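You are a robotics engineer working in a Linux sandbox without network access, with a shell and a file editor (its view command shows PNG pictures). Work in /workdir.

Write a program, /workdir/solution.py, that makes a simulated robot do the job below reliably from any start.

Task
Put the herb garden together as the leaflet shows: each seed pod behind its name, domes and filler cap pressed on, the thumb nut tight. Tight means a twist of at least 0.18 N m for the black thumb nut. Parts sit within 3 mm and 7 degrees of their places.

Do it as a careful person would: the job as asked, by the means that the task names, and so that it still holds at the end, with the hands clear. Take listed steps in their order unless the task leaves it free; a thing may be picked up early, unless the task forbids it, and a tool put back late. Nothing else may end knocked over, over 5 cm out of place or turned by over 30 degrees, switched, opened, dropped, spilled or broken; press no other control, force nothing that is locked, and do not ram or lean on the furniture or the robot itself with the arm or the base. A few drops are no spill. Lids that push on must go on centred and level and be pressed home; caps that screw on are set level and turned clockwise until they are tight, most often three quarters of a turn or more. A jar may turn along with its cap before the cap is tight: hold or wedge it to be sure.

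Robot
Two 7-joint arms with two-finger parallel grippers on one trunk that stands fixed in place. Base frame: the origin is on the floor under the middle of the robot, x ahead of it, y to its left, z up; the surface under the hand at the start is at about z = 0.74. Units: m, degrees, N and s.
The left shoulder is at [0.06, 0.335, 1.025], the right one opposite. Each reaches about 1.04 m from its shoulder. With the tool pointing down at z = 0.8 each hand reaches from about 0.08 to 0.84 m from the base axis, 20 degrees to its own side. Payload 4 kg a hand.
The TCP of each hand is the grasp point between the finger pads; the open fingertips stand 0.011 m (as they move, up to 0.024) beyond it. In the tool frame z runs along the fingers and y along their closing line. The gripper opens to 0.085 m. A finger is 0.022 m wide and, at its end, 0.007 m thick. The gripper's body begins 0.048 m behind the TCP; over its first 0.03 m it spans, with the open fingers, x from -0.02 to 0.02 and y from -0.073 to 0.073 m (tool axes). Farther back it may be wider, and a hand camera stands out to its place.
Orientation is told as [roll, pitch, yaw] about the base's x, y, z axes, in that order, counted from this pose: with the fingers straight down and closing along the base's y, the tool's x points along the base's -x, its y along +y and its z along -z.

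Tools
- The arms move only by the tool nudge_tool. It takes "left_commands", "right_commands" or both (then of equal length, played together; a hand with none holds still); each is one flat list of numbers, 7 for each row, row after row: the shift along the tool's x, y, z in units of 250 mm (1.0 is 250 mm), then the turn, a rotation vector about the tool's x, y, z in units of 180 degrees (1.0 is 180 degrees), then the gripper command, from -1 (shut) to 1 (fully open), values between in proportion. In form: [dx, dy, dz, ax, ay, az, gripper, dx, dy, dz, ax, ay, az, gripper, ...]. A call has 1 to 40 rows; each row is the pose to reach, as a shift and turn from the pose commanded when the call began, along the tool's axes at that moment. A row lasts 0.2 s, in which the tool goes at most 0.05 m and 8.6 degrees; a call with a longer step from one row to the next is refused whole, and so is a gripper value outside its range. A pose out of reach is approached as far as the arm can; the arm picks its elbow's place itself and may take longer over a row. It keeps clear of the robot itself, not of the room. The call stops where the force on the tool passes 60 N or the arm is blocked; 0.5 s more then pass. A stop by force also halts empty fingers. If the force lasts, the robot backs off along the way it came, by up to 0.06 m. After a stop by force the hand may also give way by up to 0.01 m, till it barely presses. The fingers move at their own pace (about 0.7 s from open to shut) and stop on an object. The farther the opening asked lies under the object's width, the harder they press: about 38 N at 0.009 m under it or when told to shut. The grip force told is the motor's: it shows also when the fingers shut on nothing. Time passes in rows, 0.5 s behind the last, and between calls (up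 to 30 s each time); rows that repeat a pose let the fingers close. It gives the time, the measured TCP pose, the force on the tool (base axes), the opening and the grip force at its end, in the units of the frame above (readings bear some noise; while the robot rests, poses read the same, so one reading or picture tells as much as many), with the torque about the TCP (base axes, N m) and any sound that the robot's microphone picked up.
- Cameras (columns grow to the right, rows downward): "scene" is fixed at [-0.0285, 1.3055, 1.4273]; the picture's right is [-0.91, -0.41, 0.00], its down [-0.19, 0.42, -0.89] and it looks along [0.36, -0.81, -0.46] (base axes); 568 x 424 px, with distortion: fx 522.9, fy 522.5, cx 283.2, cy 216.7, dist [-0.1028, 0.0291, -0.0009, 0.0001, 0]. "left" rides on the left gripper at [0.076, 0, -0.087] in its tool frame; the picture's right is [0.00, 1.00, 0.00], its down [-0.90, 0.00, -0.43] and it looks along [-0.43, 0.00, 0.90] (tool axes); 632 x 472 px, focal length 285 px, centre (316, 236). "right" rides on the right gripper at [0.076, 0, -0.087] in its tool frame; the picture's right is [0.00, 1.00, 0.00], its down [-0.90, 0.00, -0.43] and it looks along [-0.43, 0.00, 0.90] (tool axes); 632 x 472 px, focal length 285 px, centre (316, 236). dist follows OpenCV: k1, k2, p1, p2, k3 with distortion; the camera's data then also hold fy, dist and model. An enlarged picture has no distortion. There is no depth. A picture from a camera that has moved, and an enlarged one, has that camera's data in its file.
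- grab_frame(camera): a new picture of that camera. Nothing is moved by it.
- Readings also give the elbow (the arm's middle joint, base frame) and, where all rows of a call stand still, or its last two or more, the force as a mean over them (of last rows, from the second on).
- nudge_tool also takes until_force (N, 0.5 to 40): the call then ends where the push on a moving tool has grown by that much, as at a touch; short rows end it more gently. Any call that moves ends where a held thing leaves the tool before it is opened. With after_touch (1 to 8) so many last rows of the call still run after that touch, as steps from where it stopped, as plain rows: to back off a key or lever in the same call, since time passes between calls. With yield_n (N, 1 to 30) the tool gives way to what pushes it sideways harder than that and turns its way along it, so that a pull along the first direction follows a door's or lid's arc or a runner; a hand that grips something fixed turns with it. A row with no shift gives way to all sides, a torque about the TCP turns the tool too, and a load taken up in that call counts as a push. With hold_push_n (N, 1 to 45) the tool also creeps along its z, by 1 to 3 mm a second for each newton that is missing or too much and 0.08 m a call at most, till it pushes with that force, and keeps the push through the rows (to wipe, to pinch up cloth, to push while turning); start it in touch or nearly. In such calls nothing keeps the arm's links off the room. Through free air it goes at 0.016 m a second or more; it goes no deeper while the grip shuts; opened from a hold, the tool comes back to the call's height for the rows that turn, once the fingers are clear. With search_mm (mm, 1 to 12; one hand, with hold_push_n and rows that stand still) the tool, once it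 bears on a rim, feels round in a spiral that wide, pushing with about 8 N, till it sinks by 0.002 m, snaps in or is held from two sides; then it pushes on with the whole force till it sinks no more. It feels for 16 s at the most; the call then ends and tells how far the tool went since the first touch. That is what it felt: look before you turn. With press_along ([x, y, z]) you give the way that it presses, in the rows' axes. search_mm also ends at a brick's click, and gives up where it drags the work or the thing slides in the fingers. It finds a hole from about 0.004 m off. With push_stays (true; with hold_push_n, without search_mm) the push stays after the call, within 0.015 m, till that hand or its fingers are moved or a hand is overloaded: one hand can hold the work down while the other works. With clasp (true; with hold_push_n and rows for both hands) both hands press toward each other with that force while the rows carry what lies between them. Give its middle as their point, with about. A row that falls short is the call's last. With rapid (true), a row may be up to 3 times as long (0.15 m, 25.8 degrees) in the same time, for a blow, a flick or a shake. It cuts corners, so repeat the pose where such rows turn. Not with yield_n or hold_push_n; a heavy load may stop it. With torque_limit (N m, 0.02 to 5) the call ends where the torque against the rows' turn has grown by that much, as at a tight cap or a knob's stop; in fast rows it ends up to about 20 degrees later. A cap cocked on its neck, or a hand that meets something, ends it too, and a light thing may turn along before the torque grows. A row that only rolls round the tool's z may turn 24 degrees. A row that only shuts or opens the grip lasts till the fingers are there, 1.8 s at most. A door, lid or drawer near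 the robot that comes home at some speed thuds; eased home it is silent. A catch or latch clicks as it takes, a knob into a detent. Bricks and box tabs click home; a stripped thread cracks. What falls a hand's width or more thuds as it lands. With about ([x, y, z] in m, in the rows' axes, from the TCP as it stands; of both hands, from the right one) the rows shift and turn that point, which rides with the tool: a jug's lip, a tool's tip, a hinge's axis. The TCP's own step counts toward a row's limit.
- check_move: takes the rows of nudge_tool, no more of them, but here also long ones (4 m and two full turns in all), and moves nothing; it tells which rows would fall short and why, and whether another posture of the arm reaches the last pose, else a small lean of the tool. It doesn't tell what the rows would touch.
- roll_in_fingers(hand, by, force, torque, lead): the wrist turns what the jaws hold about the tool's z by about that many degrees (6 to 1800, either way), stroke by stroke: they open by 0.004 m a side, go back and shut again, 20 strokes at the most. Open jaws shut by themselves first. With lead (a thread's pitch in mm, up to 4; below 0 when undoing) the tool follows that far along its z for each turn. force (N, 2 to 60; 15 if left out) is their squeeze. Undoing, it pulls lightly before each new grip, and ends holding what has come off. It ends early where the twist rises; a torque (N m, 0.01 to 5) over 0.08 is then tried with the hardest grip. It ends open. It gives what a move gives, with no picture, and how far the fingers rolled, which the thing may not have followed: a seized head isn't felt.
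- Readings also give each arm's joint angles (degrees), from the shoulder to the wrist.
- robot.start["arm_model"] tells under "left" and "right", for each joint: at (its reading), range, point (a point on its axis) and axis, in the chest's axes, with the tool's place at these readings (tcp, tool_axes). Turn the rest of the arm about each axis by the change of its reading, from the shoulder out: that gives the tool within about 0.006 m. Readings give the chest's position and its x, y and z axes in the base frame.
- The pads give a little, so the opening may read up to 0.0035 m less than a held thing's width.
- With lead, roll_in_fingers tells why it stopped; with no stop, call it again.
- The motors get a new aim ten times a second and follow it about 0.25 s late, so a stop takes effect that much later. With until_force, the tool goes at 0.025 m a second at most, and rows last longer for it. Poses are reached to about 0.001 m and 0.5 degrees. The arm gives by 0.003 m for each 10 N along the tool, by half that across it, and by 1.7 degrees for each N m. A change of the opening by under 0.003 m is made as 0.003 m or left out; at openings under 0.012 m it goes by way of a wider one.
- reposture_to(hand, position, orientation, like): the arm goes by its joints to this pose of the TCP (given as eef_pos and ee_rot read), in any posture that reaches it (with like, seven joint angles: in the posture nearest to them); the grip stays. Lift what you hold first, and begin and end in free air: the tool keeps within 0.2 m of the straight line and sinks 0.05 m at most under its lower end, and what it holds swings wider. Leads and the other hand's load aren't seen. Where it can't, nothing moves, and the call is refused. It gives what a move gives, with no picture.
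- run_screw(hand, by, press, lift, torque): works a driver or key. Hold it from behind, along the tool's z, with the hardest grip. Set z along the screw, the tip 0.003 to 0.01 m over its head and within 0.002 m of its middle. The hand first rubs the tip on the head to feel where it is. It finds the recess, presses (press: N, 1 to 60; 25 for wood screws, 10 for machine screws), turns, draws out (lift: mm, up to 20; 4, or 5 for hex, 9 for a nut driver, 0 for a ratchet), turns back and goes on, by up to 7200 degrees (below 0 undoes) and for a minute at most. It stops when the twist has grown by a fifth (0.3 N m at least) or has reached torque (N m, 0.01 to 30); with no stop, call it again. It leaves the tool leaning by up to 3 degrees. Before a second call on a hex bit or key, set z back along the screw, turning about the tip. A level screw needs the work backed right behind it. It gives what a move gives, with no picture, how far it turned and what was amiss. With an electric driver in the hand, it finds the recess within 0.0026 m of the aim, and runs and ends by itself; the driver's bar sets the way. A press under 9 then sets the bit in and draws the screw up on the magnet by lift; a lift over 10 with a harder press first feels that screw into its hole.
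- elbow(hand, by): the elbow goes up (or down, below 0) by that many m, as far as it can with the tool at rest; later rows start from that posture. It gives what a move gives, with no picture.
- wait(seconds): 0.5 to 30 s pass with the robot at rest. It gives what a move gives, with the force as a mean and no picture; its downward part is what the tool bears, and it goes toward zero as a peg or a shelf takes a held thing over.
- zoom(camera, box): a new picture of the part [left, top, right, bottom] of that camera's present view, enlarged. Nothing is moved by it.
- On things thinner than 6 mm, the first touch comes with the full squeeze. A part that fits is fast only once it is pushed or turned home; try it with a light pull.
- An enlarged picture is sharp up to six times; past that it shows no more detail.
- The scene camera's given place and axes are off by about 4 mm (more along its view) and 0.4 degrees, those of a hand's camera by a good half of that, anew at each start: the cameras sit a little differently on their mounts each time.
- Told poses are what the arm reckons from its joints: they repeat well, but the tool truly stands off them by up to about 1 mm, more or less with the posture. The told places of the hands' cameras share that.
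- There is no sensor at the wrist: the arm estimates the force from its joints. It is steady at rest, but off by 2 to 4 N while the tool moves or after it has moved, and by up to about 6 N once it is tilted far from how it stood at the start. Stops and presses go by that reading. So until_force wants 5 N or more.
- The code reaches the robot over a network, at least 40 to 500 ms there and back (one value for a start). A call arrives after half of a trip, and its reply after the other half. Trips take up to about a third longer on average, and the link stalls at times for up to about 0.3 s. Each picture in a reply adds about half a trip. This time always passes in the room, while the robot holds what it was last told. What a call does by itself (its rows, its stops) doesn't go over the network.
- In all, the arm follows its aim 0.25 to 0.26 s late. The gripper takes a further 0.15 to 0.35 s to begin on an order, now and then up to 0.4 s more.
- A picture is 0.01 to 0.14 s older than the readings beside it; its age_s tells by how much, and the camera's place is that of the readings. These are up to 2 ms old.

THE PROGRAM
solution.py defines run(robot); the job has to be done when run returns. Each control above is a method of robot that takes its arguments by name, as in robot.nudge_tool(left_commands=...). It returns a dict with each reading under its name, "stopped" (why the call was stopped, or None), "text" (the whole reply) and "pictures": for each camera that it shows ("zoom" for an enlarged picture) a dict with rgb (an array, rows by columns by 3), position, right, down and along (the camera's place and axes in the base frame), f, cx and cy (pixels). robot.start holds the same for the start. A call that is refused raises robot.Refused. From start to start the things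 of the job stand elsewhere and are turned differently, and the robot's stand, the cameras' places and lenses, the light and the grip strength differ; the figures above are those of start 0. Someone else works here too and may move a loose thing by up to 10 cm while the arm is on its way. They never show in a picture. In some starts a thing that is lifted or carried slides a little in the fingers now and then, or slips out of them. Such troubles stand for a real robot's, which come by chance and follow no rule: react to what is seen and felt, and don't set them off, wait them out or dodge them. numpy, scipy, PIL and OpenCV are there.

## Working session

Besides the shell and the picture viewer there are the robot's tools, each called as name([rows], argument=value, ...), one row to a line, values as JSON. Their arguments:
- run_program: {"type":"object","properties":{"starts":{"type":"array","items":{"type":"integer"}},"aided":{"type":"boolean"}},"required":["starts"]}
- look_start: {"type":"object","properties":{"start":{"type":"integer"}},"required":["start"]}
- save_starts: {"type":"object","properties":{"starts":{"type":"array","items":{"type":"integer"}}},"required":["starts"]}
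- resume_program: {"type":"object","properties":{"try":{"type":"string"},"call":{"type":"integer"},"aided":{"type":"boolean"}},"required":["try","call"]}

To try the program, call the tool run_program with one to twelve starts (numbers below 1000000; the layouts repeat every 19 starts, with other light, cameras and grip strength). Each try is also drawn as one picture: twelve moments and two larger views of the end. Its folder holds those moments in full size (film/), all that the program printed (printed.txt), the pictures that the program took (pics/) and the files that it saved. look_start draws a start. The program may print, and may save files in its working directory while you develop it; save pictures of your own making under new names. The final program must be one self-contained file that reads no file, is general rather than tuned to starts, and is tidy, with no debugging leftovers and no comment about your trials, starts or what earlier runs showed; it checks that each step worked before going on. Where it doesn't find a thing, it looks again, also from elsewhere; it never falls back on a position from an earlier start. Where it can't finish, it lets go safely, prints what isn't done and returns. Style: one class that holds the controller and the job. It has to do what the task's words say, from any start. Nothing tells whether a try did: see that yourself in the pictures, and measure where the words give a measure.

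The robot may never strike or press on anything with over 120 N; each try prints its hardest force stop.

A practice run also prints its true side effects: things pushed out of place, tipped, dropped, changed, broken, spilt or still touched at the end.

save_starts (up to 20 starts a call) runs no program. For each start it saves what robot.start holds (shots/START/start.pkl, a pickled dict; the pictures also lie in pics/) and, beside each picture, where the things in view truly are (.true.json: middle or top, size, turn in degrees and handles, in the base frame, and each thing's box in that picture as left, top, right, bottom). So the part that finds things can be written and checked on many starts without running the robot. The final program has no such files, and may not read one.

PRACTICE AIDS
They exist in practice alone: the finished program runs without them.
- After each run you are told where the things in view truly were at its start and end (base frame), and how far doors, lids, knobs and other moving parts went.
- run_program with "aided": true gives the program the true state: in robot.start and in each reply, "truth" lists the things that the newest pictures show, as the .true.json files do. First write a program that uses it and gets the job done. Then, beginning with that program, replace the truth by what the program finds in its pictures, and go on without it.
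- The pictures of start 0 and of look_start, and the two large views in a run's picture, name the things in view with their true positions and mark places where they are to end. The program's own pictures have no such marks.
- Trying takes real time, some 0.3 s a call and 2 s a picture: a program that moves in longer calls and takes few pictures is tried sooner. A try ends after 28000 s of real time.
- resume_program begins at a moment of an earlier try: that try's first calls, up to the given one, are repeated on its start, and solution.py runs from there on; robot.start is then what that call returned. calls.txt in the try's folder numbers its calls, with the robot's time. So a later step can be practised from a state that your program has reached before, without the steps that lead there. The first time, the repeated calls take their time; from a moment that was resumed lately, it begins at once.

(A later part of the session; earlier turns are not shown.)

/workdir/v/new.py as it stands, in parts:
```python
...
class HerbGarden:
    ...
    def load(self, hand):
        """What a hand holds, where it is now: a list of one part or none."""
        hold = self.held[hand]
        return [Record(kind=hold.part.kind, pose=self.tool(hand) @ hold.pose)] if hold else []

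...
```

resume_program(try="048_start1014", call=29)

```text
start 1014: the program ran to its end; ended at 52 s after 2 calls; force stops 0; side effects: none; picture: runs/049_start1014/film.png
truly, at the start (base frame, m): herb trough middle [0.711, -0.078, 0.776], turned 4.0 degrees; grey planter deck middle [0.463, 0.027, 0.755], turned -91.0 degrees; net basket middle [0.456, -0.234, 0.768], turned 153.0 degrees; green basil pod middle [0.557, -0.348, 0.767], turned -123.0 degrees; net basket middle [0.452, -0.489, 0.768], turned -7.0 degrees; purple chive pod middle [0.418, -0.307, 0.767], turned 138.0 degrees; net basket middle [0.586, -0.243, 0.768], turned 112.0 degrees; yellow dill pod middle [0.656, -0.233, 0.767], turned -116.0 degrees; net basket middle [0.757, -0.403, 0.768], turned -104.0 degrees; red thyme pod middle [0.488, -0.347, 0.767], turned -154.0 degrees; orange dipstick middle [0.609, 0.205, 0.775], turned 157.0 degrees; lamp post middle [0.67, 0.245, 0.836], turned -90.0 degrees; white lamp hood middle [0.516, 0.464, 0.75], turned 16.0 degrees; clear dome middle [0.391, -0.405, 0.758], turned -79.0 degrees; clear dome middle [0.507, -0.415, 0.758], turned -84.0 degrees; clear dome middle [0.597, -0.435, 0.758], turned -77.0 degrees
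truly, at the end (base frame, m): herb trough middle [0.711, -0.078, 0.776], turned 4.0 degrees; grey planter deck middle [0.463, 0.027, 0.755], turned -91.0 degrees; net basket middle [0.456, -0.234, 0.768], turned 153.0 degrees; green basil pod middle [0.557, -0.348, 0.767], turned -123.0 degrees; net basket middle [0.452, -0.489, 0.768], turned -7.0 degrees; purple chive pod middle [0.418, -0.307, 0.767], turned 138.0 degrees; net basket middle [0.586, -0.243, 0.768], turned 112.0 degrees; yellow dill pod middle [0.656, -0.233, 0.767], turned -116.0 degrees; net basket middle [0.757, -0.403, 0.768], turned -104.0 degrees; red thyme pod middle [0.488, -0.347, 0.767], turned -154.0 degrees; orange dipstick middle [0.609, 0.205, 0.775], turned 157.0 degrees; lamp post middle [0.67, 0.245, 0.836], turned -90.0 degrees; white lamp hood middle [0.516, 0.464, 0.75], turned 16.0 degrees; clear dome middle [0.391, -0.405, 0.758], turned -79.0 degrees; clear dome middle [0.507, -0.415, 0.758], turned -84.0 degrees; clear dome middle [0.647, -0.328, 0.758], turned -85.0 degrees
t: 50.1

left [-62.3, 15.2, -42.4, 88.9, 10.1, 80.0, 80.7] [0.1029, 0.427, 1.432] [0.3982, 0.5204, 1.0687] [0.1, 0.3, 118.4]
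right [175.2, -47.7, 91.1, 80.6, 47.9, 95.0, -80.7] [0.3669, -0.344, 1.313] [0.4299, -0.0352, 1.0381] [-0.4, 0.1, 176.8]
t: 51.1
 [175.3, -46.0, 93.7, 80.6, 46.0, 93.5, -79.2] [0.3579, -0.3431, 1.3221] [0.4298, -0.0353, 1.0383] [-0.4, 0.1, 176.8]
t: 51.9
 [175.2, -46.0, 93.6, 80.6, 46.0, 93.5, -79.2] [0.3579, -0.3431, 1.3221] [0.4298, -0.0353, 1.0382] [-0.4, 0.1, 176.8]
```

resume_program(try="048_start1021", call=293)

```text
start 1021: the program ran to its end; ended at 484 s after 2 calls; force stops 0; side effects: herb dome is still touched; picture: runs/050_start1021/film.png
truly, at the start (base frame, m): herb trough middle [0.569, -0.164, 0.776], turned -18.0 degrees; grey planter deck middle [0.264, -0.057, 0.755], turned -84.0 degrees; net basket middle [0.261, -0.615, 0.768], turned 135.0 degrees; green basil pod middle [0.446, -0.344, 0.767], turned -84.0 degrees; net basket middle [0.573, -0.642, 0.768], turned 96.0 degrees; purple chive pod middle [0.299, -0.396, 0.767], turned -89.0 degrees; net basket middle [0.311, -0.275, 0.768], turned -151.0 degrees; yellow dill pod middle [0.599, -0.363, 0.767], turned -85.0 degrees; net basket middle [0.523, -0.358, 0.768], turned 46.0 degrees; red thyme pod middle [0.247, -0.385, 0.767], turned -84.0 degrees; orange dipstick middle [0.431, 0.001, 0.775], turned 111.0 degrees; lamp post middle [0.52, 0.145, 0.836], turned -90.0 degrees; white lamp hood middle [0.51, 0.324, 0.75], turned -40.0 degrees; clear dome middle [0.247, -0.462, 0.758], turned -176.0 degrees; clear dome middle [0.374, -0.451, 0.758], turned -100.0 degrees; clear dome middle [0.454, -0.465, 0.758], turned -83.0 degrees
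truly, at the end (base frame, m): herb trough middle [0.49, -0.107, 0.776], turned -18.0 degrees; grey planter deck middle [0.483, -0.123, 0.819], turned -18.0 degrees; net basket middle [0.371, -0.094, 0.798], turned -137.0 degrees; green basil pod middle [0.371, -0.093, 0.813], turned -42.0 degrees; net basket middle [0.591, -0.167, 0.798], turned 152.0 degrees; purple chive pod middle [0.433, -0.113, 0.813], turned -64.0 degrees; net basket middle [0.433, -0.114, 0.798], turned -157.0 degrees; yellow dill pod middle [0.53, -0.146, 0.813], turned -58.0 degrees; net basket middle [0.53, -0.146, 0.798], turned 78.0 degrees; red thyme pod middle [0.592, -0.167, 0.813], turned -42.0 degrees; orange dipstick middle [0.431, 0.001, 0.775], turned 111.0 degrees; lamp post middle [0.52, 0.145, 0.836], turned -90.0 degrees; white lamp hood middle [0.51, 0.324, 0.75], turned -40.0 degrees; clear dome middle [0.371, -0.094, 0.837], turned -119.0 degrees; clear dome middle [0.433, -0.114, 0.837], turned -58.0 degrees; clear dome middle [0.53, -0.146, 0.837], turned -42.0 degrees
t: 482.0

left [101.1, 67.5, 82.0, 122.9, 151.5, -50.1, -75.5] [-0.0051, -0.056, 1.18] [0.3562, 0.237, 0.8564] [-0.3, -45.0, 69.4]
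right [-38.1, 11.6, -11.2, 89.2, 2.5, 79.6, -2.1] [0.1221, -0.386, 1.4369] [0.4002, -0.5194, 1.0706] [0.3, -0.1, 151.3]
t: 483.0
 [100.7, 65.9, 80.3, 122.9, 153.7, -49.0, -78.0] [-0.0011, -0.052, 1.191] [0.3562, 0.2373, 0.8563] [-0.3, -45.0, 69.5]
t: 483.9
 [100.7, 65.9, 80.3, 122.9, 153.7, -49.0, -78.0] [-0.0011, -0.052, 1.191] [0.3563, 0.2373, 0.8563] [-0.3, -45.0, 69.5]
```

```bash
cd /workdir && cat > t55.py <<'EOF'
import glob,pickle,numpy as np
np.set_printoptions(suppress=True,linewidth=170)
for h in('left','right'):
    Q=np.array([pickle.load(open(f,'rb'))[h+'_joint angles'] for f in glob.glob('shots/*/start.pkl')]); print('start',h); print(np.percentile(Q,[0,5,50,95,100],axis=0).round(0))
A={'left':[],'right':[]}
for d in sorted(glob.glob('runs/02[015]_start*')+glob.glob('runs/04[08]_start*')):
    odd=[]
    for f in sorted(glob.glob(d+'/v*.pkl')):
        p=pickle.load(open(f,'rb')); h=p['hand']; q=p['state'][h+'_joint angles']; A[h].append(q)
        if q[1]<0 or q[5]<0 or abs(q[0])>120 or abs(q[2])>110 or abs(q[4])>100: odd.append((f[-7:-4],h[0],np.round(q).astype(int).tolist()))
    if odd: print(d[5:],len(odd),odd[0],odd[-1])
for h in A: print(h,len(A[h])); print(np.percentile(A[h],[0,1,10,50,90,99,100],axis=0).round(0))
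EOF
python t55.py
```

```text
start left
[[-40.   8. -82.  26.  -3.  70. 125.]
 [-20.  15. -53.  47.   1.  73. 130.]
 [ 12.  24. -26.  81.  10.  80. 142.]
 [ 41.  37.  -3.  89.  25.  98. 153.]
 [ 54.  50.   8.  91.  30. 107. 162.]]
start right
[[ -53.  -39.  -91.   71.  -35.   68. -155.]
 [ -47.    5.  -87.   76.  -25.   76. -153.]
 [ -11.   30.  -46.   85.   21.   83.  140.]
 [  54.   37.   76.   94.   37.   93.  147.]
 [ 119.   40.   81.  104.   39.   96.  154.]]
048_start1014 20 ('001', 'r', [115, -36, 76, 93, 35, 96, 142]) ('044', 'r', [103, -45, 74, 85, 45, 104, -46])
048_start1021 12 ('076', 'l', [44, 60, -9, 72, 103, -27, -70]) ('091', 'l', [97, 65, 83, 126, 152, -45, -71])
left 1557
[[ -80.    2.  -91.   19.  -76. -106. -173.]
 [ -59.   11.  -79.   30.  -30.   20. -133.]
 [ -34.   17.  -61.   47.   -2.   43.  -90.]
 [   6.   41.  -36.   81.   21.   74.  -11.]
 [  38.   58.    5.  115.   51.   89.   83.]
 [  64.   73.   64.  128.   82.  101.  144.]
 [ 101.   90.  106.  132.  152.  117.  165.]]
right 2642
[[ -79.  -48.  -90.   15.  -49.    5. -156.]
 [ -54.    3.  -73.   25.  -29.   30. -135.]
 [ -31.   20.  -55.   44.   -5.   42.  -68.]
 [   5.   43.  -34.   82.   24.   65.   -4.]
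 [  38.   63.    9.  113.   44.   86.   55.]
 [  72.   70.   65.  132.   61.  102.  133.]
 [ 175.   91.  137.  138.   88.  107.  147.]]
```

```bash
cd /workdir; ls; wc -l src/*; cat mk.sh clean.sh; cat src/a_head.py
```

```text
chk.py
chk2.py
clean.sh
col.py
crop.py
dk.py
dry.py
dry2.py
e1.py
e2.py
e3.py
e4.py
e5.py
e6.py
e7.py
e8.py
e9.py
ed.py
ev.sh
head.py
lay.py
lg.sh
meas.py
mk.sh
mkres.py
mont.py
moved.py
mv.py
p1.py
p2.py
p3.py
p4.py
p5.py
peek.py
pics
rb.py
rp.py
runs
shots
sol_026.py
sol_042.py
solution.py
src
src_015
src_017
src_018
src_019
src_021
src_025
src_027
src_042
start0
t1.py
t10.py
t11.py
t12.py
t13.py
t14.py
t15.py
t16.py
t17.py
t18.py
t19.py
t2.py
t20.py
t21.py
t22.py
t23.py
t24.py
t25.py
t26.py
t27.py
t28.py
t29.py
t3.py
t30.py
t31.py
t32.py
t33.py
t34.py
t35.py
t36.py
t37.py
t38.py
t39.py
t4.py
t40.py
t41.py
t42.py
t43.py
t44.py
t45.py
t46.py
t47.py
t5.py
t50.py
t51.py
t52.py
t53.py
t54.py
t55.py
t6.py
t7.py
t8.py
t9.py
tp.py
tr.py
v
vv.py
vw.py
   226 src/a_head.py
   256 src/b_see.py
   308 src/c_find.py
   224 src/d_move.py
   575 src/e_job.py
    15 src/x_102.py
    18 src/x_data.py
    22 src/x_deck.py
    26 src/x_drop.py
    45 src/x_flip.py
    15 src/x_lost.py
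     1 src/x_mode.py
    20 src/x_nut.py
     7 src/x_peek.py
     5 src/x_run.py
    12 src/x_state.py
    17 src/x_tl.py
    16 src/x_tw.py
    59 src/z_dev.py
  1867 total
cd /workdir/src; cat a_head.py b_see.py c_find.py d_move.py e_job.py "$@" > ../solution.py
cd /workdir/src; cat a_head.py b_see.py c_find.py d_move.py e_job.py | grep -v '#DEV' | python -c "import sys;print(sys.stdin.read().rstrip())" > ${1:-../solution.py}
"""Puts the herb garden together with two arms, guided by the hand cameras.

Lengths are in millimetres and angles in degrees. A pose is a 4 x 4 matrix in the base frame.
A part's own frame stands on the middle of its foot; the frames of trough, deck and hood have
x along their length and y toward the post.
"""
from itertools import islice, product
from types import SimpleNamespace as Record

import cv2
import numpy as np
from scipy.optimize import least_squares, linear_sum_assignment
from scipy.spatial import KDTree
from scipy.spatial.transform import Rotation

HANDS = ('left', 'right')
TABLE = 740.0
WORKSPACE = ((180, 1020), (-760, 760))

# Pixel classes. A pixel is SEEN and of any number of colours, or COVERED by a known thing, or neither.
MAT, PALE, BLACK, BROWN, WOOD, CLEAR, BLUE, PURPLE, RED, ORANGE, YELLOW, GREEN, SEEN, COVERED = (
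    1 << bit for bit in range(14))
HERBS = {'basil': GREEN, 'chive': PURPLE, 'dill': YELLOW, 'thyme': RED}
LABEL = GREEN | PURPLE | YELLOW | RED

# What is on the table, in the order in which it is looked for. The post stands in the holder.
LARGE = ('deck', 'trough', 'leaflet', 'hood', 'holder')
ROUND = (*HERBS, 'basket', 'dome', 'cap', 'dipstick', 'nut')
KIT = {kind: 4 if kind in ('basket', 'dome') else 1 for kind in (*LARGE, 'post', *ROUND)}

# The kit. Deck places are in the deck's frame, the others in the trough's.
DECK_FOOT, DECK_TOP, DECK_END = 64, 6, 158
PLANT_HOLES = [(x, -7.9) for x in (-116, -50.4, 50.4, 116)]
LABEL_Y = -43.9
FILLER_HOLE, DIPSTICK_HOLE = (83, 34.1), (-83, 36)
SOCKET_Y, RIM = 78.5, 72
POST_FOOT, SHOULDER, STUD_TOP = 30, 150, 181
HUB_Y, HUB_TOP = 46, 20
POST_TWIST = 3  # how far the post gives before the hood slips round on it
NUT_DRAG = .5  # how far a last twist of the nut takes the hood along
NUT_OPENING = 42  # at which the jaws turn freely round the nut
FREE_STROKES = 5  # how many strokes of the wrist the thread surely takes before the nut seats
HOLDER_FLOOR, HOLDER_TOP = 6, 36
SNAP_ON = ('dome', 'cap')
TIGHT = .25  # N m: the twist that the nut has to take, with a margin over the 0.18 N m asked
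ATTEMPTS = 4

# How each kind is held: its width, the height of the fingertips on it, the point between the
# pads, how far the jaws are driven under its width, and the turns of the jaws that suit it.
ANY_TURN = range(0, 360, 15)
GRIPS = {
    'deck': Record(width=14, tip=11, pinch=(0, 0, 24), squeeze=12, turns=(90, 270)),
    'basket': Record(width=47, tip=44, pinch=(0, 0, 53), squeeze=3.5, turns=ANY_TURN),
    'dome': Record(width=54, tip=7, pinch=(0, 0, 22), squeeze=2.5, turns=ANY_TURN),
    'cap': Record(width=28, tip=12, pinch=(0, 0, 21), squeeze=4, turns=ANY_TURN),
    'dipstick': Record(width=22, tip=53.5, pinch=(0, 0, 66), squeeze=4, turns=ANY_TURN),
    'post': Record(width=18, tip=120, pinch=(0, 0, 137), squeeze=12, turns=(0, 90, 180, 270)),
    'hood': Record(width=24, tip=2.5, pinch=(0, 4, 13), squeeze=12, turns=(270, 90)),
    'nut': Record(width=30, tip=4, pinch=(0, 0, 13), squeeze=4, turns=ANY_TURN),
    **{herb: Record(width=30, tip=42, pinch=(0, 0, 51), squeeze=3.5, turns=ANY_TURN) for herb in HERBS},
}

# The robot.
DOWN = np.diag([-1., 1, -1, 1])
SHOULDERS = {'left': np.array([60., 335, 1025]), 'right': np.array([60., -335, 1025])}
UPPER_ARM, FOREARM, WRIST_TO_TCP = 420.8, 314.3, 309.5
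NEAREST, FARTHEST = 275, 724
CAMERA = np.array([[0, -.9025, -.4307, 76], [1, 0, 0, 0], [0, -.4307, .9025, -87], [0, 0, 0, 1]])
WIDEST, RELEASE = 85, 8
LEANS = (0, 8, -8, 16, -16, 25, -25, 35, -35)
SURVEY_SPOTS = ((400, 130, 0), (590, 130, 20), (590, 450, 20), (420, 500, 0))
OTHER_SPOTS = ((330, 300, -10), (500, -30, 10), (660, 290, 35), (520, 620, 15))


class HerbGarden:
    """The controller (seeing, planning, moving) and the job."""

    class Setback(Exception):
        """A step did not work out; it may be tried again."""

    def __init__(self, robot):
        self.robot = robot
        self.scores = [] #DEV
        self.state = robot.start
        self.shapes = self.build_shapes()
        self.parts, self.steps = [], []
        self.working, self.snaps = 'left', 0
        self.mount = {hand: np.eye(4) for hand in HANDS}
        self.mat, self.mat_tint, self.mat_colour = None, {}, {}
        self.opening = {hand: WIDEST for hand in HANDS}
        self.held = {hand: None for hand in HANDS}

    # ---------------------------------------------------------------- geometry

    @staticmethod
    def frame(x=0., y=0., z=0., roll=0., pitch=0., yaw=0.):
        pose = np.eye(4)
        pose[:3, :3] = Rotation.from_euler('xyz', [roll, pitch, yaw], degrees=True).as_matrix()
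        pose[:3, 3] = x, y, z
        return pose

    @staticmethod
    def apply(pose, points):
        return np.asarray(points) @ pose[:3, :3].T + pose[:3, 3]

    @staticmethod
    def shifted(pose, x=0., y=0., z=0.):
        moved = pose.copy()
        moved[:3, 3] += x, y, z
        return moved

    @staticmethod
    def heading(vector):
        return np.degrees(np.arctan2(vector[1], vector[0]))

    @staticmethod
    def resample(loop, spacing):
        """Evenly spaced points on a closed polygon, and the edge that each lies on."""
        closed = np.vstack([loop, loop[:1]])
        way = np.r_[0, np.cumsum(np.linalg.norm(np.diff(closed, axis=0), axis=1))]
        count = max(8, int(way[-1] / spacing))
        at = (np.arange(count) + .5) * way[-1] / count
        points = np.column_stack([np.interp(at, way, column) for column in closed.T])
        return points, np.searchsorted(way, at) - 1

    def solid(self, colours, levels, core=(0, 0), at=(0, 0), on=None, lean=0.):
        """A convex body: a rectangle (half sizes: core) grown by a radius at each (z, radius).

        With `on` it is a flat mark on that body of its shape, on its underside if at z = 0.
        `lean` shears it along y.
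        """
        angles = np.radians(np.arange(4.5, 360, 9))
        circle = np.column_stack([np.cos(angles), np.sin(angles)])

        def ring(z, radius, inset=0.):
            half = np.maximum(np.array(core) - max(inset - radius, 0), 0)
            flat = np.sign(circle) * half + circle * max(radius - inset, .01) + at
            return np.column_stack([flat + (0, lean * z), np.full(len(flat), z)])

        heights, radii = np.array(levels, float).T
        skin = [self.resample(ring(z, np.interp(z, heights, radii)), 4)[0]
                for z in np.unique(np.r_[heights, np.arange(heights[0], heights[-1], 14)])]
        skin += [self.resample(ring(heights[-1], radii[-1], inset), 10)[0]
                 for inset in np.arange(8, min(core) + radii[-1], 8)]
        return Record(colours=colours, on=on, skin=np.vstack(skin),
                      corners=np.vstack([ring(z, radius) for z, radius in levels]))

    def skin(self, kind):
        return np.vstack([body.skin for body in self.shapes[kind] if body.on is None])

    def top(self, part):
        return self.apply(part.pose, self.skin(part.kind))[:, 2].max()

    def lying(self, kind):
        """The pose of a part that has rolled onto its side: its middle over the origin, its top toward x."""
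        skin = self.skin(kind)
        poses = [self.frame(pitch=tilt) @ self.frame(*-skin.mean(axis=0)) for tilt in range(76, 105)]
        return min((self.shifted(pose, z=-self.apply(pose, skin)[:, 2].min()) for pose in poses),
                   key=lambda pose: self.apply(pose, skin)[:, 2].mean())

    def inverted(self, kind):
        return self.frame(z=self.skin(kind)[:, 2].max(), pitch=180)

    @staticmethod
    def tipped(pose):
        """By how many quarter turns a part is tipped: 0 upright, 1 on its side, 2 upside down."""
        return int(round(1 - pose[2, 2]))

    def build_shapes(self):
        """What each kind of thing looks like: its bodies, then the marks on them."""
        solid = self.solid
        shapes = {
            'trough': [
                solid(PALE, [(0, 5), (3, 8), (RIM - 2, 8), (RIM, 6.5)], (157, 52)),
                solid(PALE, [(0, .5), (RIM, .5)], (18, 18), (0, SOCKET_Y)),
                solid(0, [(RIM, .3)], (9.2, 9.2), (0, SOCKET_Y), on=1)],
            'deck': [
                solid(PALE | LABEL, [(0, 5), (DECK_TOP, 5)], (153, 48)),
                solid(0, [(DECK_TOP, 3), (28, 3), (30, 1)], (4, 27)),
                *[solid(LABEL, [(DECK_TOP, .1)], (24.8, 6.8), (x, LABEL_Y), on=0)
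                  for x, _ in PLANT_HOLES],
                *[solid(0, [(DECK_TOP, 21.2)], at=hole, on=0) for hole in PLANT_HOLES],
                solid(0, [(DECK_TOP, 10.5)], at=FILLER_HOLE, on=0),
                solid(0, [(DECK_TOP, 7.8)], at=DIPSTICK_HOLE, on=0)],
            'basket': [
                solid(BLACK, [(41.5, 23.5), (55, 23.5), (56, 22.5)]),
                solid(BLACK, [(0, 15), (2, 16), (41.5, 21.6)])],
            'dome': [solid(CLEAR | PALE, [(0, 27.2), (27, 27.2), (36, 21.2)])],
            'cap': [
                solid(BLUE, [(10.4, 13.7), (22.8, 13.7), (24, 12.5)]),
                solid(BLUE, [(0, 9), (2, 10.3), (10.4, 10.3)]),
                solid(0, [(0, 8.8)], on=1)],
            'dipstick': [
                solid(ORANGE | WOOD, [(50.5, 11), (68.5, 11), (71, 8.5)]),
                solid(PALE | BLACK, [(0, 6), (2, 7.2), (50.5, 7.2)])],
            'post head': [
                solid(0, [(SHOULDER, .1)], (8.8, 8.8)),
                solid(0, [(SHOULDER, .1), (167.5, .1)], (5.9, 5.9)),
                solid(0, [(169, 3), (STUD_TOP - 1, 3), (STUD_TOP, 2.1)]),
                solid(0, [(167.5, .1)], (5.9, 5.9), on=1),
                solid(0, [(169, .1)], (4.6, 4.6), on=1),
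                solid(0, [(STUD_TOP, 2.1)], on=2)],
            'hood': [
                solid(PALE, [(0, 1), (3, 4), (17, 4), (20, 1)], (136, 20), (0, -37.5)),
                solid(PALE, [(0, .5), (HUB_TOP, .5)], (15, 15), (0, HUB_Y)),
                solid(PALE, [(2, 1), (16, 1)], (11, 23), (0, 8.5)),
                solid(0, [(HUB_TOP, .2)], (6.3, 6.3), (0, HUB_Y), on=1)],
            'nut': [
                solid(BLACK, [(0, 14), (1.3, 15.2), (15.2, 15.2), (18, 12.5)]),
                solid(0, [(0, 4.2)], on=0)],
            'holder': [
                solid(WOOD, [(0, 1), (HOLDER_TOP, 1)], (24, 59), (0, -30)),
                solid(BROWN | BLACK, [(HOLDER_TOP, 8.3)], at=(0, -63), on=0)],
            'leaflet': [solid(PALE, [(0, 1), (260, 1)], (210, 1), lean=.577)],
        }
        for herb, colour in HERBS.items():
            shapes[herb] = [solid(colour, [(46, 15), (52, 15), (54, 13.2)]),
                            solid(BROWN | BLACK, [(0, 11.5), (1.5, 12.5), (28, 15), (46, 15)])]
        shapes['post'] = [solid(0, [(0, .1), (SHOULDER, .1)], (8.8, 8.8)), *shapes['post head'][1:3]]
        shapes['fallen post'] = [Record(**{**vars(body), 'colours': PALE | BLACK}) for body in shapes['post']]
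        shapes['seated deck'] = [solid(0, [(DECK_TOP, 5)], (153, 48)), *shapes['deck'][1:]]
        for kind in ROUND:
            shapes['seated ' + kind] = shapes[kind][:1]
        shapes.update({'seated post': shapes['post head'], 'seated hood': shapes['hood'], 'hub': shapes['hood'][1::2]})
        return shapes
```

```bash
cd /workdir; cat src/d_move.py
```

```text
    # ---------------------------------------------------------------- the arms

    def call(self, control, **arguments):
        try:
            reply = getattr(self.robot, control)(**arguments)
        except self.robot.Refused as refusal:
            raise self.Setback(f'{control} was refused: {refusal}') from refusal
        self.state = {**self.state, **reply}
        self.snaps += 'heard: snap' in reply['text']
        return reply

    def tool_pose(self, *coordinates, **angles):
        """A pose of the tool; with no roll and pitch its fingers point straight down."""
        return self.frame(*coordinates, **angles) @ DOWN

    def tool(self, hand):
        return self.tool_pose(*1000 * np.array(self.state[hand + '_eef_pos']), *self.state[hand + '_ee_rot'])

    def gap(self, hand):
        return 1000 * self.state[hand + '_finger_gap']

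    @staticmethod
    def fingertip(gap):
        """How far the fingertips stand beyond the TCP at this opening."""
        return np.sqrt(57.15 ** 2 - (gap / 2 - 4.9) ** 2) - 32.3

    def hand_boxes(self, gap):
        """Boxes (low and high corner, tool frame) round fingers and palm, then camera and wrist."""
        half, tip = gap / 2, self.fingertip(gap)
        finger = np.array([
            [(-11, half, tip - 38), (11, half + 7.5, tip)],
            [(-11, half, tip - 45), (11, half + 14, tip - 7)],
            [(-19.5, half, tip - 62), (19.5, half + 20, tip - 40)],
            [(-14, half, tip - 62), (14, half + 32, tip - 45)],
            [(-19.5, half / 2 + 4, -92), (19.5, 58 + gap / 6, tip - 62)]])
        rest = [[(-20, -42, -100), (20, 42, -48)], [(65, -14, -115), (97, 14, -78)],
                [(-55, -20, -120), (70, 20, -80)], [(-44, -44, -330), (44, 44, -98)],
                [(35, -46, -162), (80, 46, -138)]]
        return np.vstack([finger, np.sort(finger * (1, -1, 1), axis=1), rest])

    @staticmethod
    def wrist(hand, pose):
        return pose[:3, 3] - WRIST_TO_TCP * pose[:3, 2] - SHOULDERS[hand]

    def swing(self, hand, pose):
        """The hand's turn about the vertical, from 0 to 360 between the stops of its last joint."""
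        return (self.heading(-pose[:3, 0]) - self.heading(self.wrist(hand, pose))) % 360

    def strain(self, hand, pose):
        """How awkward a pose is for an arm: 0 when easy, infinite when out of reach."""
        wrist = self.wrist(hand, pose)
        span = np.linalg.norm(wrist)
        if not NEAREST < span < FARTHEST:
            return np.inf
        rise = np.arcsin(wrist[2] / span) - np.arccos(
            (span ** 2 + FOREARM ** 2 - UPPER_ARM ** 2) / (2 * span * FOREARM))
        outward = wrist[:2] / np.linalg.norm(wrist[:2])
        forearm = np.r_[np.cos(rise) * outward, np.sin(rise)] @ pose[:3, :3]
        bend = np.degrees(np.arccos(forearm[2]))
        from_stop = min(180 - abs(self.heading(forearm)), 180 - abs(self.swing(hand, pose) - 180))
        across = -self.heading(wrist) * np.sign(SHOULDERS[hand][1])
        if not 15 < bend < 108 or from_stop < 15 or across > 73 or (pose[:2, :2] @ forearm[:2]) @ outward < 0:
            return np.inf
        return np.maximum([span - 690, 50 - from_stop, 30 - bend, across - 60], 0) @ (1 / 20, 1 / 15, 1 / 10, 1 / 8)

    def within_reach(self, hand, pose):
        """The pose, drawn toward the shoulder or pushed away from it as far as the arm needs."""
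        wrist = self.wrist(hand, pose)
        flat = np.linalg.norm(wrist[:2])
        near, far = np.sqrt(np.maximum(np.array([NEAREST, FARTHEST]) ** 2 - wrist[2] ** 2, 0))
        return self.shifted(pose, *wrist[:2] * (np.clip(flat, near, far) / flat - 1))

    def line(self, hand, start, goal, step=40.):
        """Poses from start to goal, a row apart, turning the way that the last joint allows."""
        ends = np.array([np.r_[pose[:3, 3], Rotation.from_matrix((pose @ DOWN)[:3, :3]).as_euler('xyz', degrees=True)]
                         for pose in (start, goal)])
        turn = (ends[1, 5] - ends[0, 5] + 180) % 360 - 180
        if abs(turn) > 5 or np.linalg.norm(ends[1, :2] - ends[0, :2]) > 100:
            joint = self.state[hand + '_joint angles'][6] * np.sign(-SHOULDERS[hand][1]) + 180
            swing = joint + (self.swing(hand, start) - joint + 180) % 360 - 180
            turn = (self.swing(hand, goal) + self.heading(self.wrist(hand, goal))
                    - swing - self.heading(self.wrist(hand, start)))
        way = np.r_[ends[1, :5] - ends[0, :5], turn]
        count = int(max(np.linalg.norm(way[:3]) / step, np.linalg.norm(way[3:]) / 7.5)) + 1
        return [self.tool_pose(*ends[0] + way * (row + 1) / count) for row in range(count)]

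    def nudge(self, hand, rows, **options):
        """Runs rows of (shift, rotation vector, opening); tells why the call stopped, if it did."""
        numbers = [float(number) for shift, turn, opening in rows
                   for number in (*np.divide(shift, 250), *np.divide(turn, 180), 2 * opening / WIDEST - 1)]
        stop = self.call('nudge_tool', **{hand + '_commands': numbers}, **options)['stopped']
        self.opening[hand] = rows[-1][2]
        hold = self.held[hand]
        if hold and (self.gap(hand) < hold.gap - 1.8 or 'held thing left' in (stop or '')):
            self.held[hand] = None
            self.forget(hold.part)
            raise self.Setback(f'the {hold.part.kind} slipped out of the fingers')
        return stop

    def follow(self, hand, poses, opening=None, **options):
        """Takes the tool through these poses, in as few calls as their rows allow."""
        opening = self.opening[hand] if opening is None else opening
        origin, poses = self.tool(hand), list(poses)
        while poses:
            rows, last, back = [], np.zeros(6), np.linalg.inv(origin)
            while poses and len(rows) < 38 and np.linalg.norm(last[3:]) < 150:
                origin = poses.pop(0)
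                step = back @ origin
                row = np.r_[step[:3, 3], Rotation.from_matrix(step[:3, :3]).as_rotvec(degrees=True)]
                count = int(max(np.linalg.norm(row[:3] - last[:3]) / 49, np.linalg.norm(row[3:] - last[3:]) / 8.5)) + 1
                rows += [(between[:3], between[3:], opening) for between in np.linspace(last, row, count + 1)[1:]]
                last = row
            stop = self.nudge(hand, rows, **options)
            if stop and not options and 'held thing left' not in stop:
                raise self.Setback(f'the {hand} hand was stopped: {stop}')
            if stop:
                return stop
        return None

    def move(self, hand, goal, step=30.):
        """Goes straight to a pose. After a push the arm's aim lies deep, so that may take a second go."""
        for _ in range(3):
            path = [self.within_reach(hand, pose) for pose in self.line(hand, self.tool(hand), goal, step)]
            self.follow(hand, path)
            if np.linalg.norm((path[-1] - self.tool(hand))[:3, 3]) < 4:
                return
        raise self.Setback(f'the {hand} arm fell short of its goal')

    def rise(self, hand, height):
        """Goes straight up, by this much at least, till the hand and its load are clear."""
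        self.move(hand, self.above(hand, self.shifted(self.tool(hand), z=height), self.gap(hand)))

    def grip(self, hand, opening):
        self.nudge(hand, [((0, 0, 0), (0, 0, 0), max(opening, 0))])

    def lower(self, hand, goal, force=6):
        """Goes over the goal and down to it, till a touch; tells how far above it the tool ends."""
        above = self.shifted(goal, z=self.tool(hand)[2, 3] - goal[2, 3])
        path = self.line(hand, self.tool(hand), above, 4) + self.line(hand, above, goal, 5)
        self.follow(hand, path, until_force=force)
        return self.tool(hand)[2, 3] - goal[2, 3]

    def push(self, hand, force, rows=8, **options):
        """Presses straight down with this force."""
        down = [float(value) for value in -self.tool(hand)[2, :3]]
        self.nudge(hand, [((0, 0, 0), (0, 0, 0), self.opening[hand])] * rows,
                   hold_push_n=force, press_along=down, **options)

    # ---------------------------------------------------------------- keeping clear

    def obstacles(self, *left_out):
        """Points on the surfaces of all known things but these and what the hands hold."""
        left_out = [*left_out, *(hold.part for hold in self.held.values() if hold)]
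        return np.vstack([np.zeros((1, 3))] + [self.apply(part.pose, self.skin(part.kind)) for part in self.parts
                                               if not any(part is other for other in left_out)])

    @staticmethod
    def bottom(pose, boxes):
        return pose[2, 3] + np.minimum(*(boxes * pose[2, :3]).transpose(1, 0, 2)).sum(axis=1).min()

    def room(self, cloud, pose, boxes, below=30.):
        """The least distance, up to 30, from boxes at a pose to the points, but for those well below them."""
        local = (cloud[cloud[:, 2] > self.bottom(pose, boxes) - below] - pose[:3, 3]) @ pose[:3, :3]
        near = ((local > boxes.min(axis=(0, 1)) - 30) & (local < boxes.max(axis=(0, 1)) + 30)).all(axis=1)
        local, boxes = np.float32(local[near, None]), np.float32(boxes)
        outside = np.maximum(np.maximum(boxes[:, 0] - local, local - boxes[:, 1]), 0)
        return np.sqrt((outside ** 2).sum(axis=2).min(initial=900))

    def is_free(self, hand, pose, cloud, gap):
        """Whether hand and load pass here, well clear of what is known and over all small things."""
        bodies = [(pose, self.hand_boxes(gap))]
        hold = self.held[hand]
        if hold:
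            bodies.append((pose @ hold.pose, np.array([[body.corners.min(axis=0), body.corners.max(axis=0)]
                                                       for body in self.shapes[hold.part.kind]])))
        return all(self.bottom(*body) > TABLE + 85 and self.room(cloud, *body) > 16 for body in bodies)

    def above(self, hand, pose, gap):
        """The lowest free pose over this one."""
        cloud = self.obstacles()
        for height in range(0, 400, 8):
            raised = self.within_reach(hand, self.shifted(pose, z=height))
            if self.is_free(hand, raised, cloud, gap):
                return raised
        raise self.Setback('there is no room over the work')

    def travel(self, hand, goal, opening=None):
        """Goes up as far as needed, across and down to the goal, with the other hand out of the way."""
        other = HANDS[hand == 'left']
        if self.working == other:
            self.park(other)
        self.working = hand
        start, cloud = self.tool(hand), self.obstacles()
        gap = max(self.gap(hand), opening or 0)
        for height in np.arange(min(start[2, 3], goal[2, 3]), TABLE + 480, 15):
            first, second = (self.shifted(pose, z=max(0, height - pose[2, 3])) for pose in (start, goal))
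            across = [self.within_reach(hand, pose) for pose in (first, *self.line(hand, first, second))]
            if all(self.is_free(hand, pose, cloud, gap) for pose in across):
                break
        else:
            raise self.Setback('there is no free way')
        if first[2, 3] > start[2, 3]:
            up = [self.within_reach(hand, pose) for pose in self.line(hand, start, first, 30)]
            if opening is not None and opening > self.opening[hand]:
                self.follow(hand, up)
                across = across[1:]
            else:
                across = up + across
        else:
            across = across[1:]
        if second[2, 3] > goal[2, 3]:
            across += [self.within_reach(hand, pose) for pose in (second, *self.line(hand, second, goal, 25))]
        self.follow(hand, across, opening)
        error = np.linalg.inv(across[-1]) @ self.tool(hand)
        if np.linalg.norm(error[:3, 3]) > 12 or np.trace(error[:3, :3]) < 2.99:
            raise self.Setback(f'the {hand} arm fell short of its goal')

    def park(self, hand):
        side = np.sign(SHOULDERS[hand][1])
        spot = np.array([400, 520 * side, TABLE + 330])
        swing = np.clip(self.swing(hand, self.tool(hand)), 90, 270)
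        self.travel(hand, self.tool_pose(*spot, yaw=self.heading(spot - SHOULDERS[hand]) + swing))
        self.working = None
```

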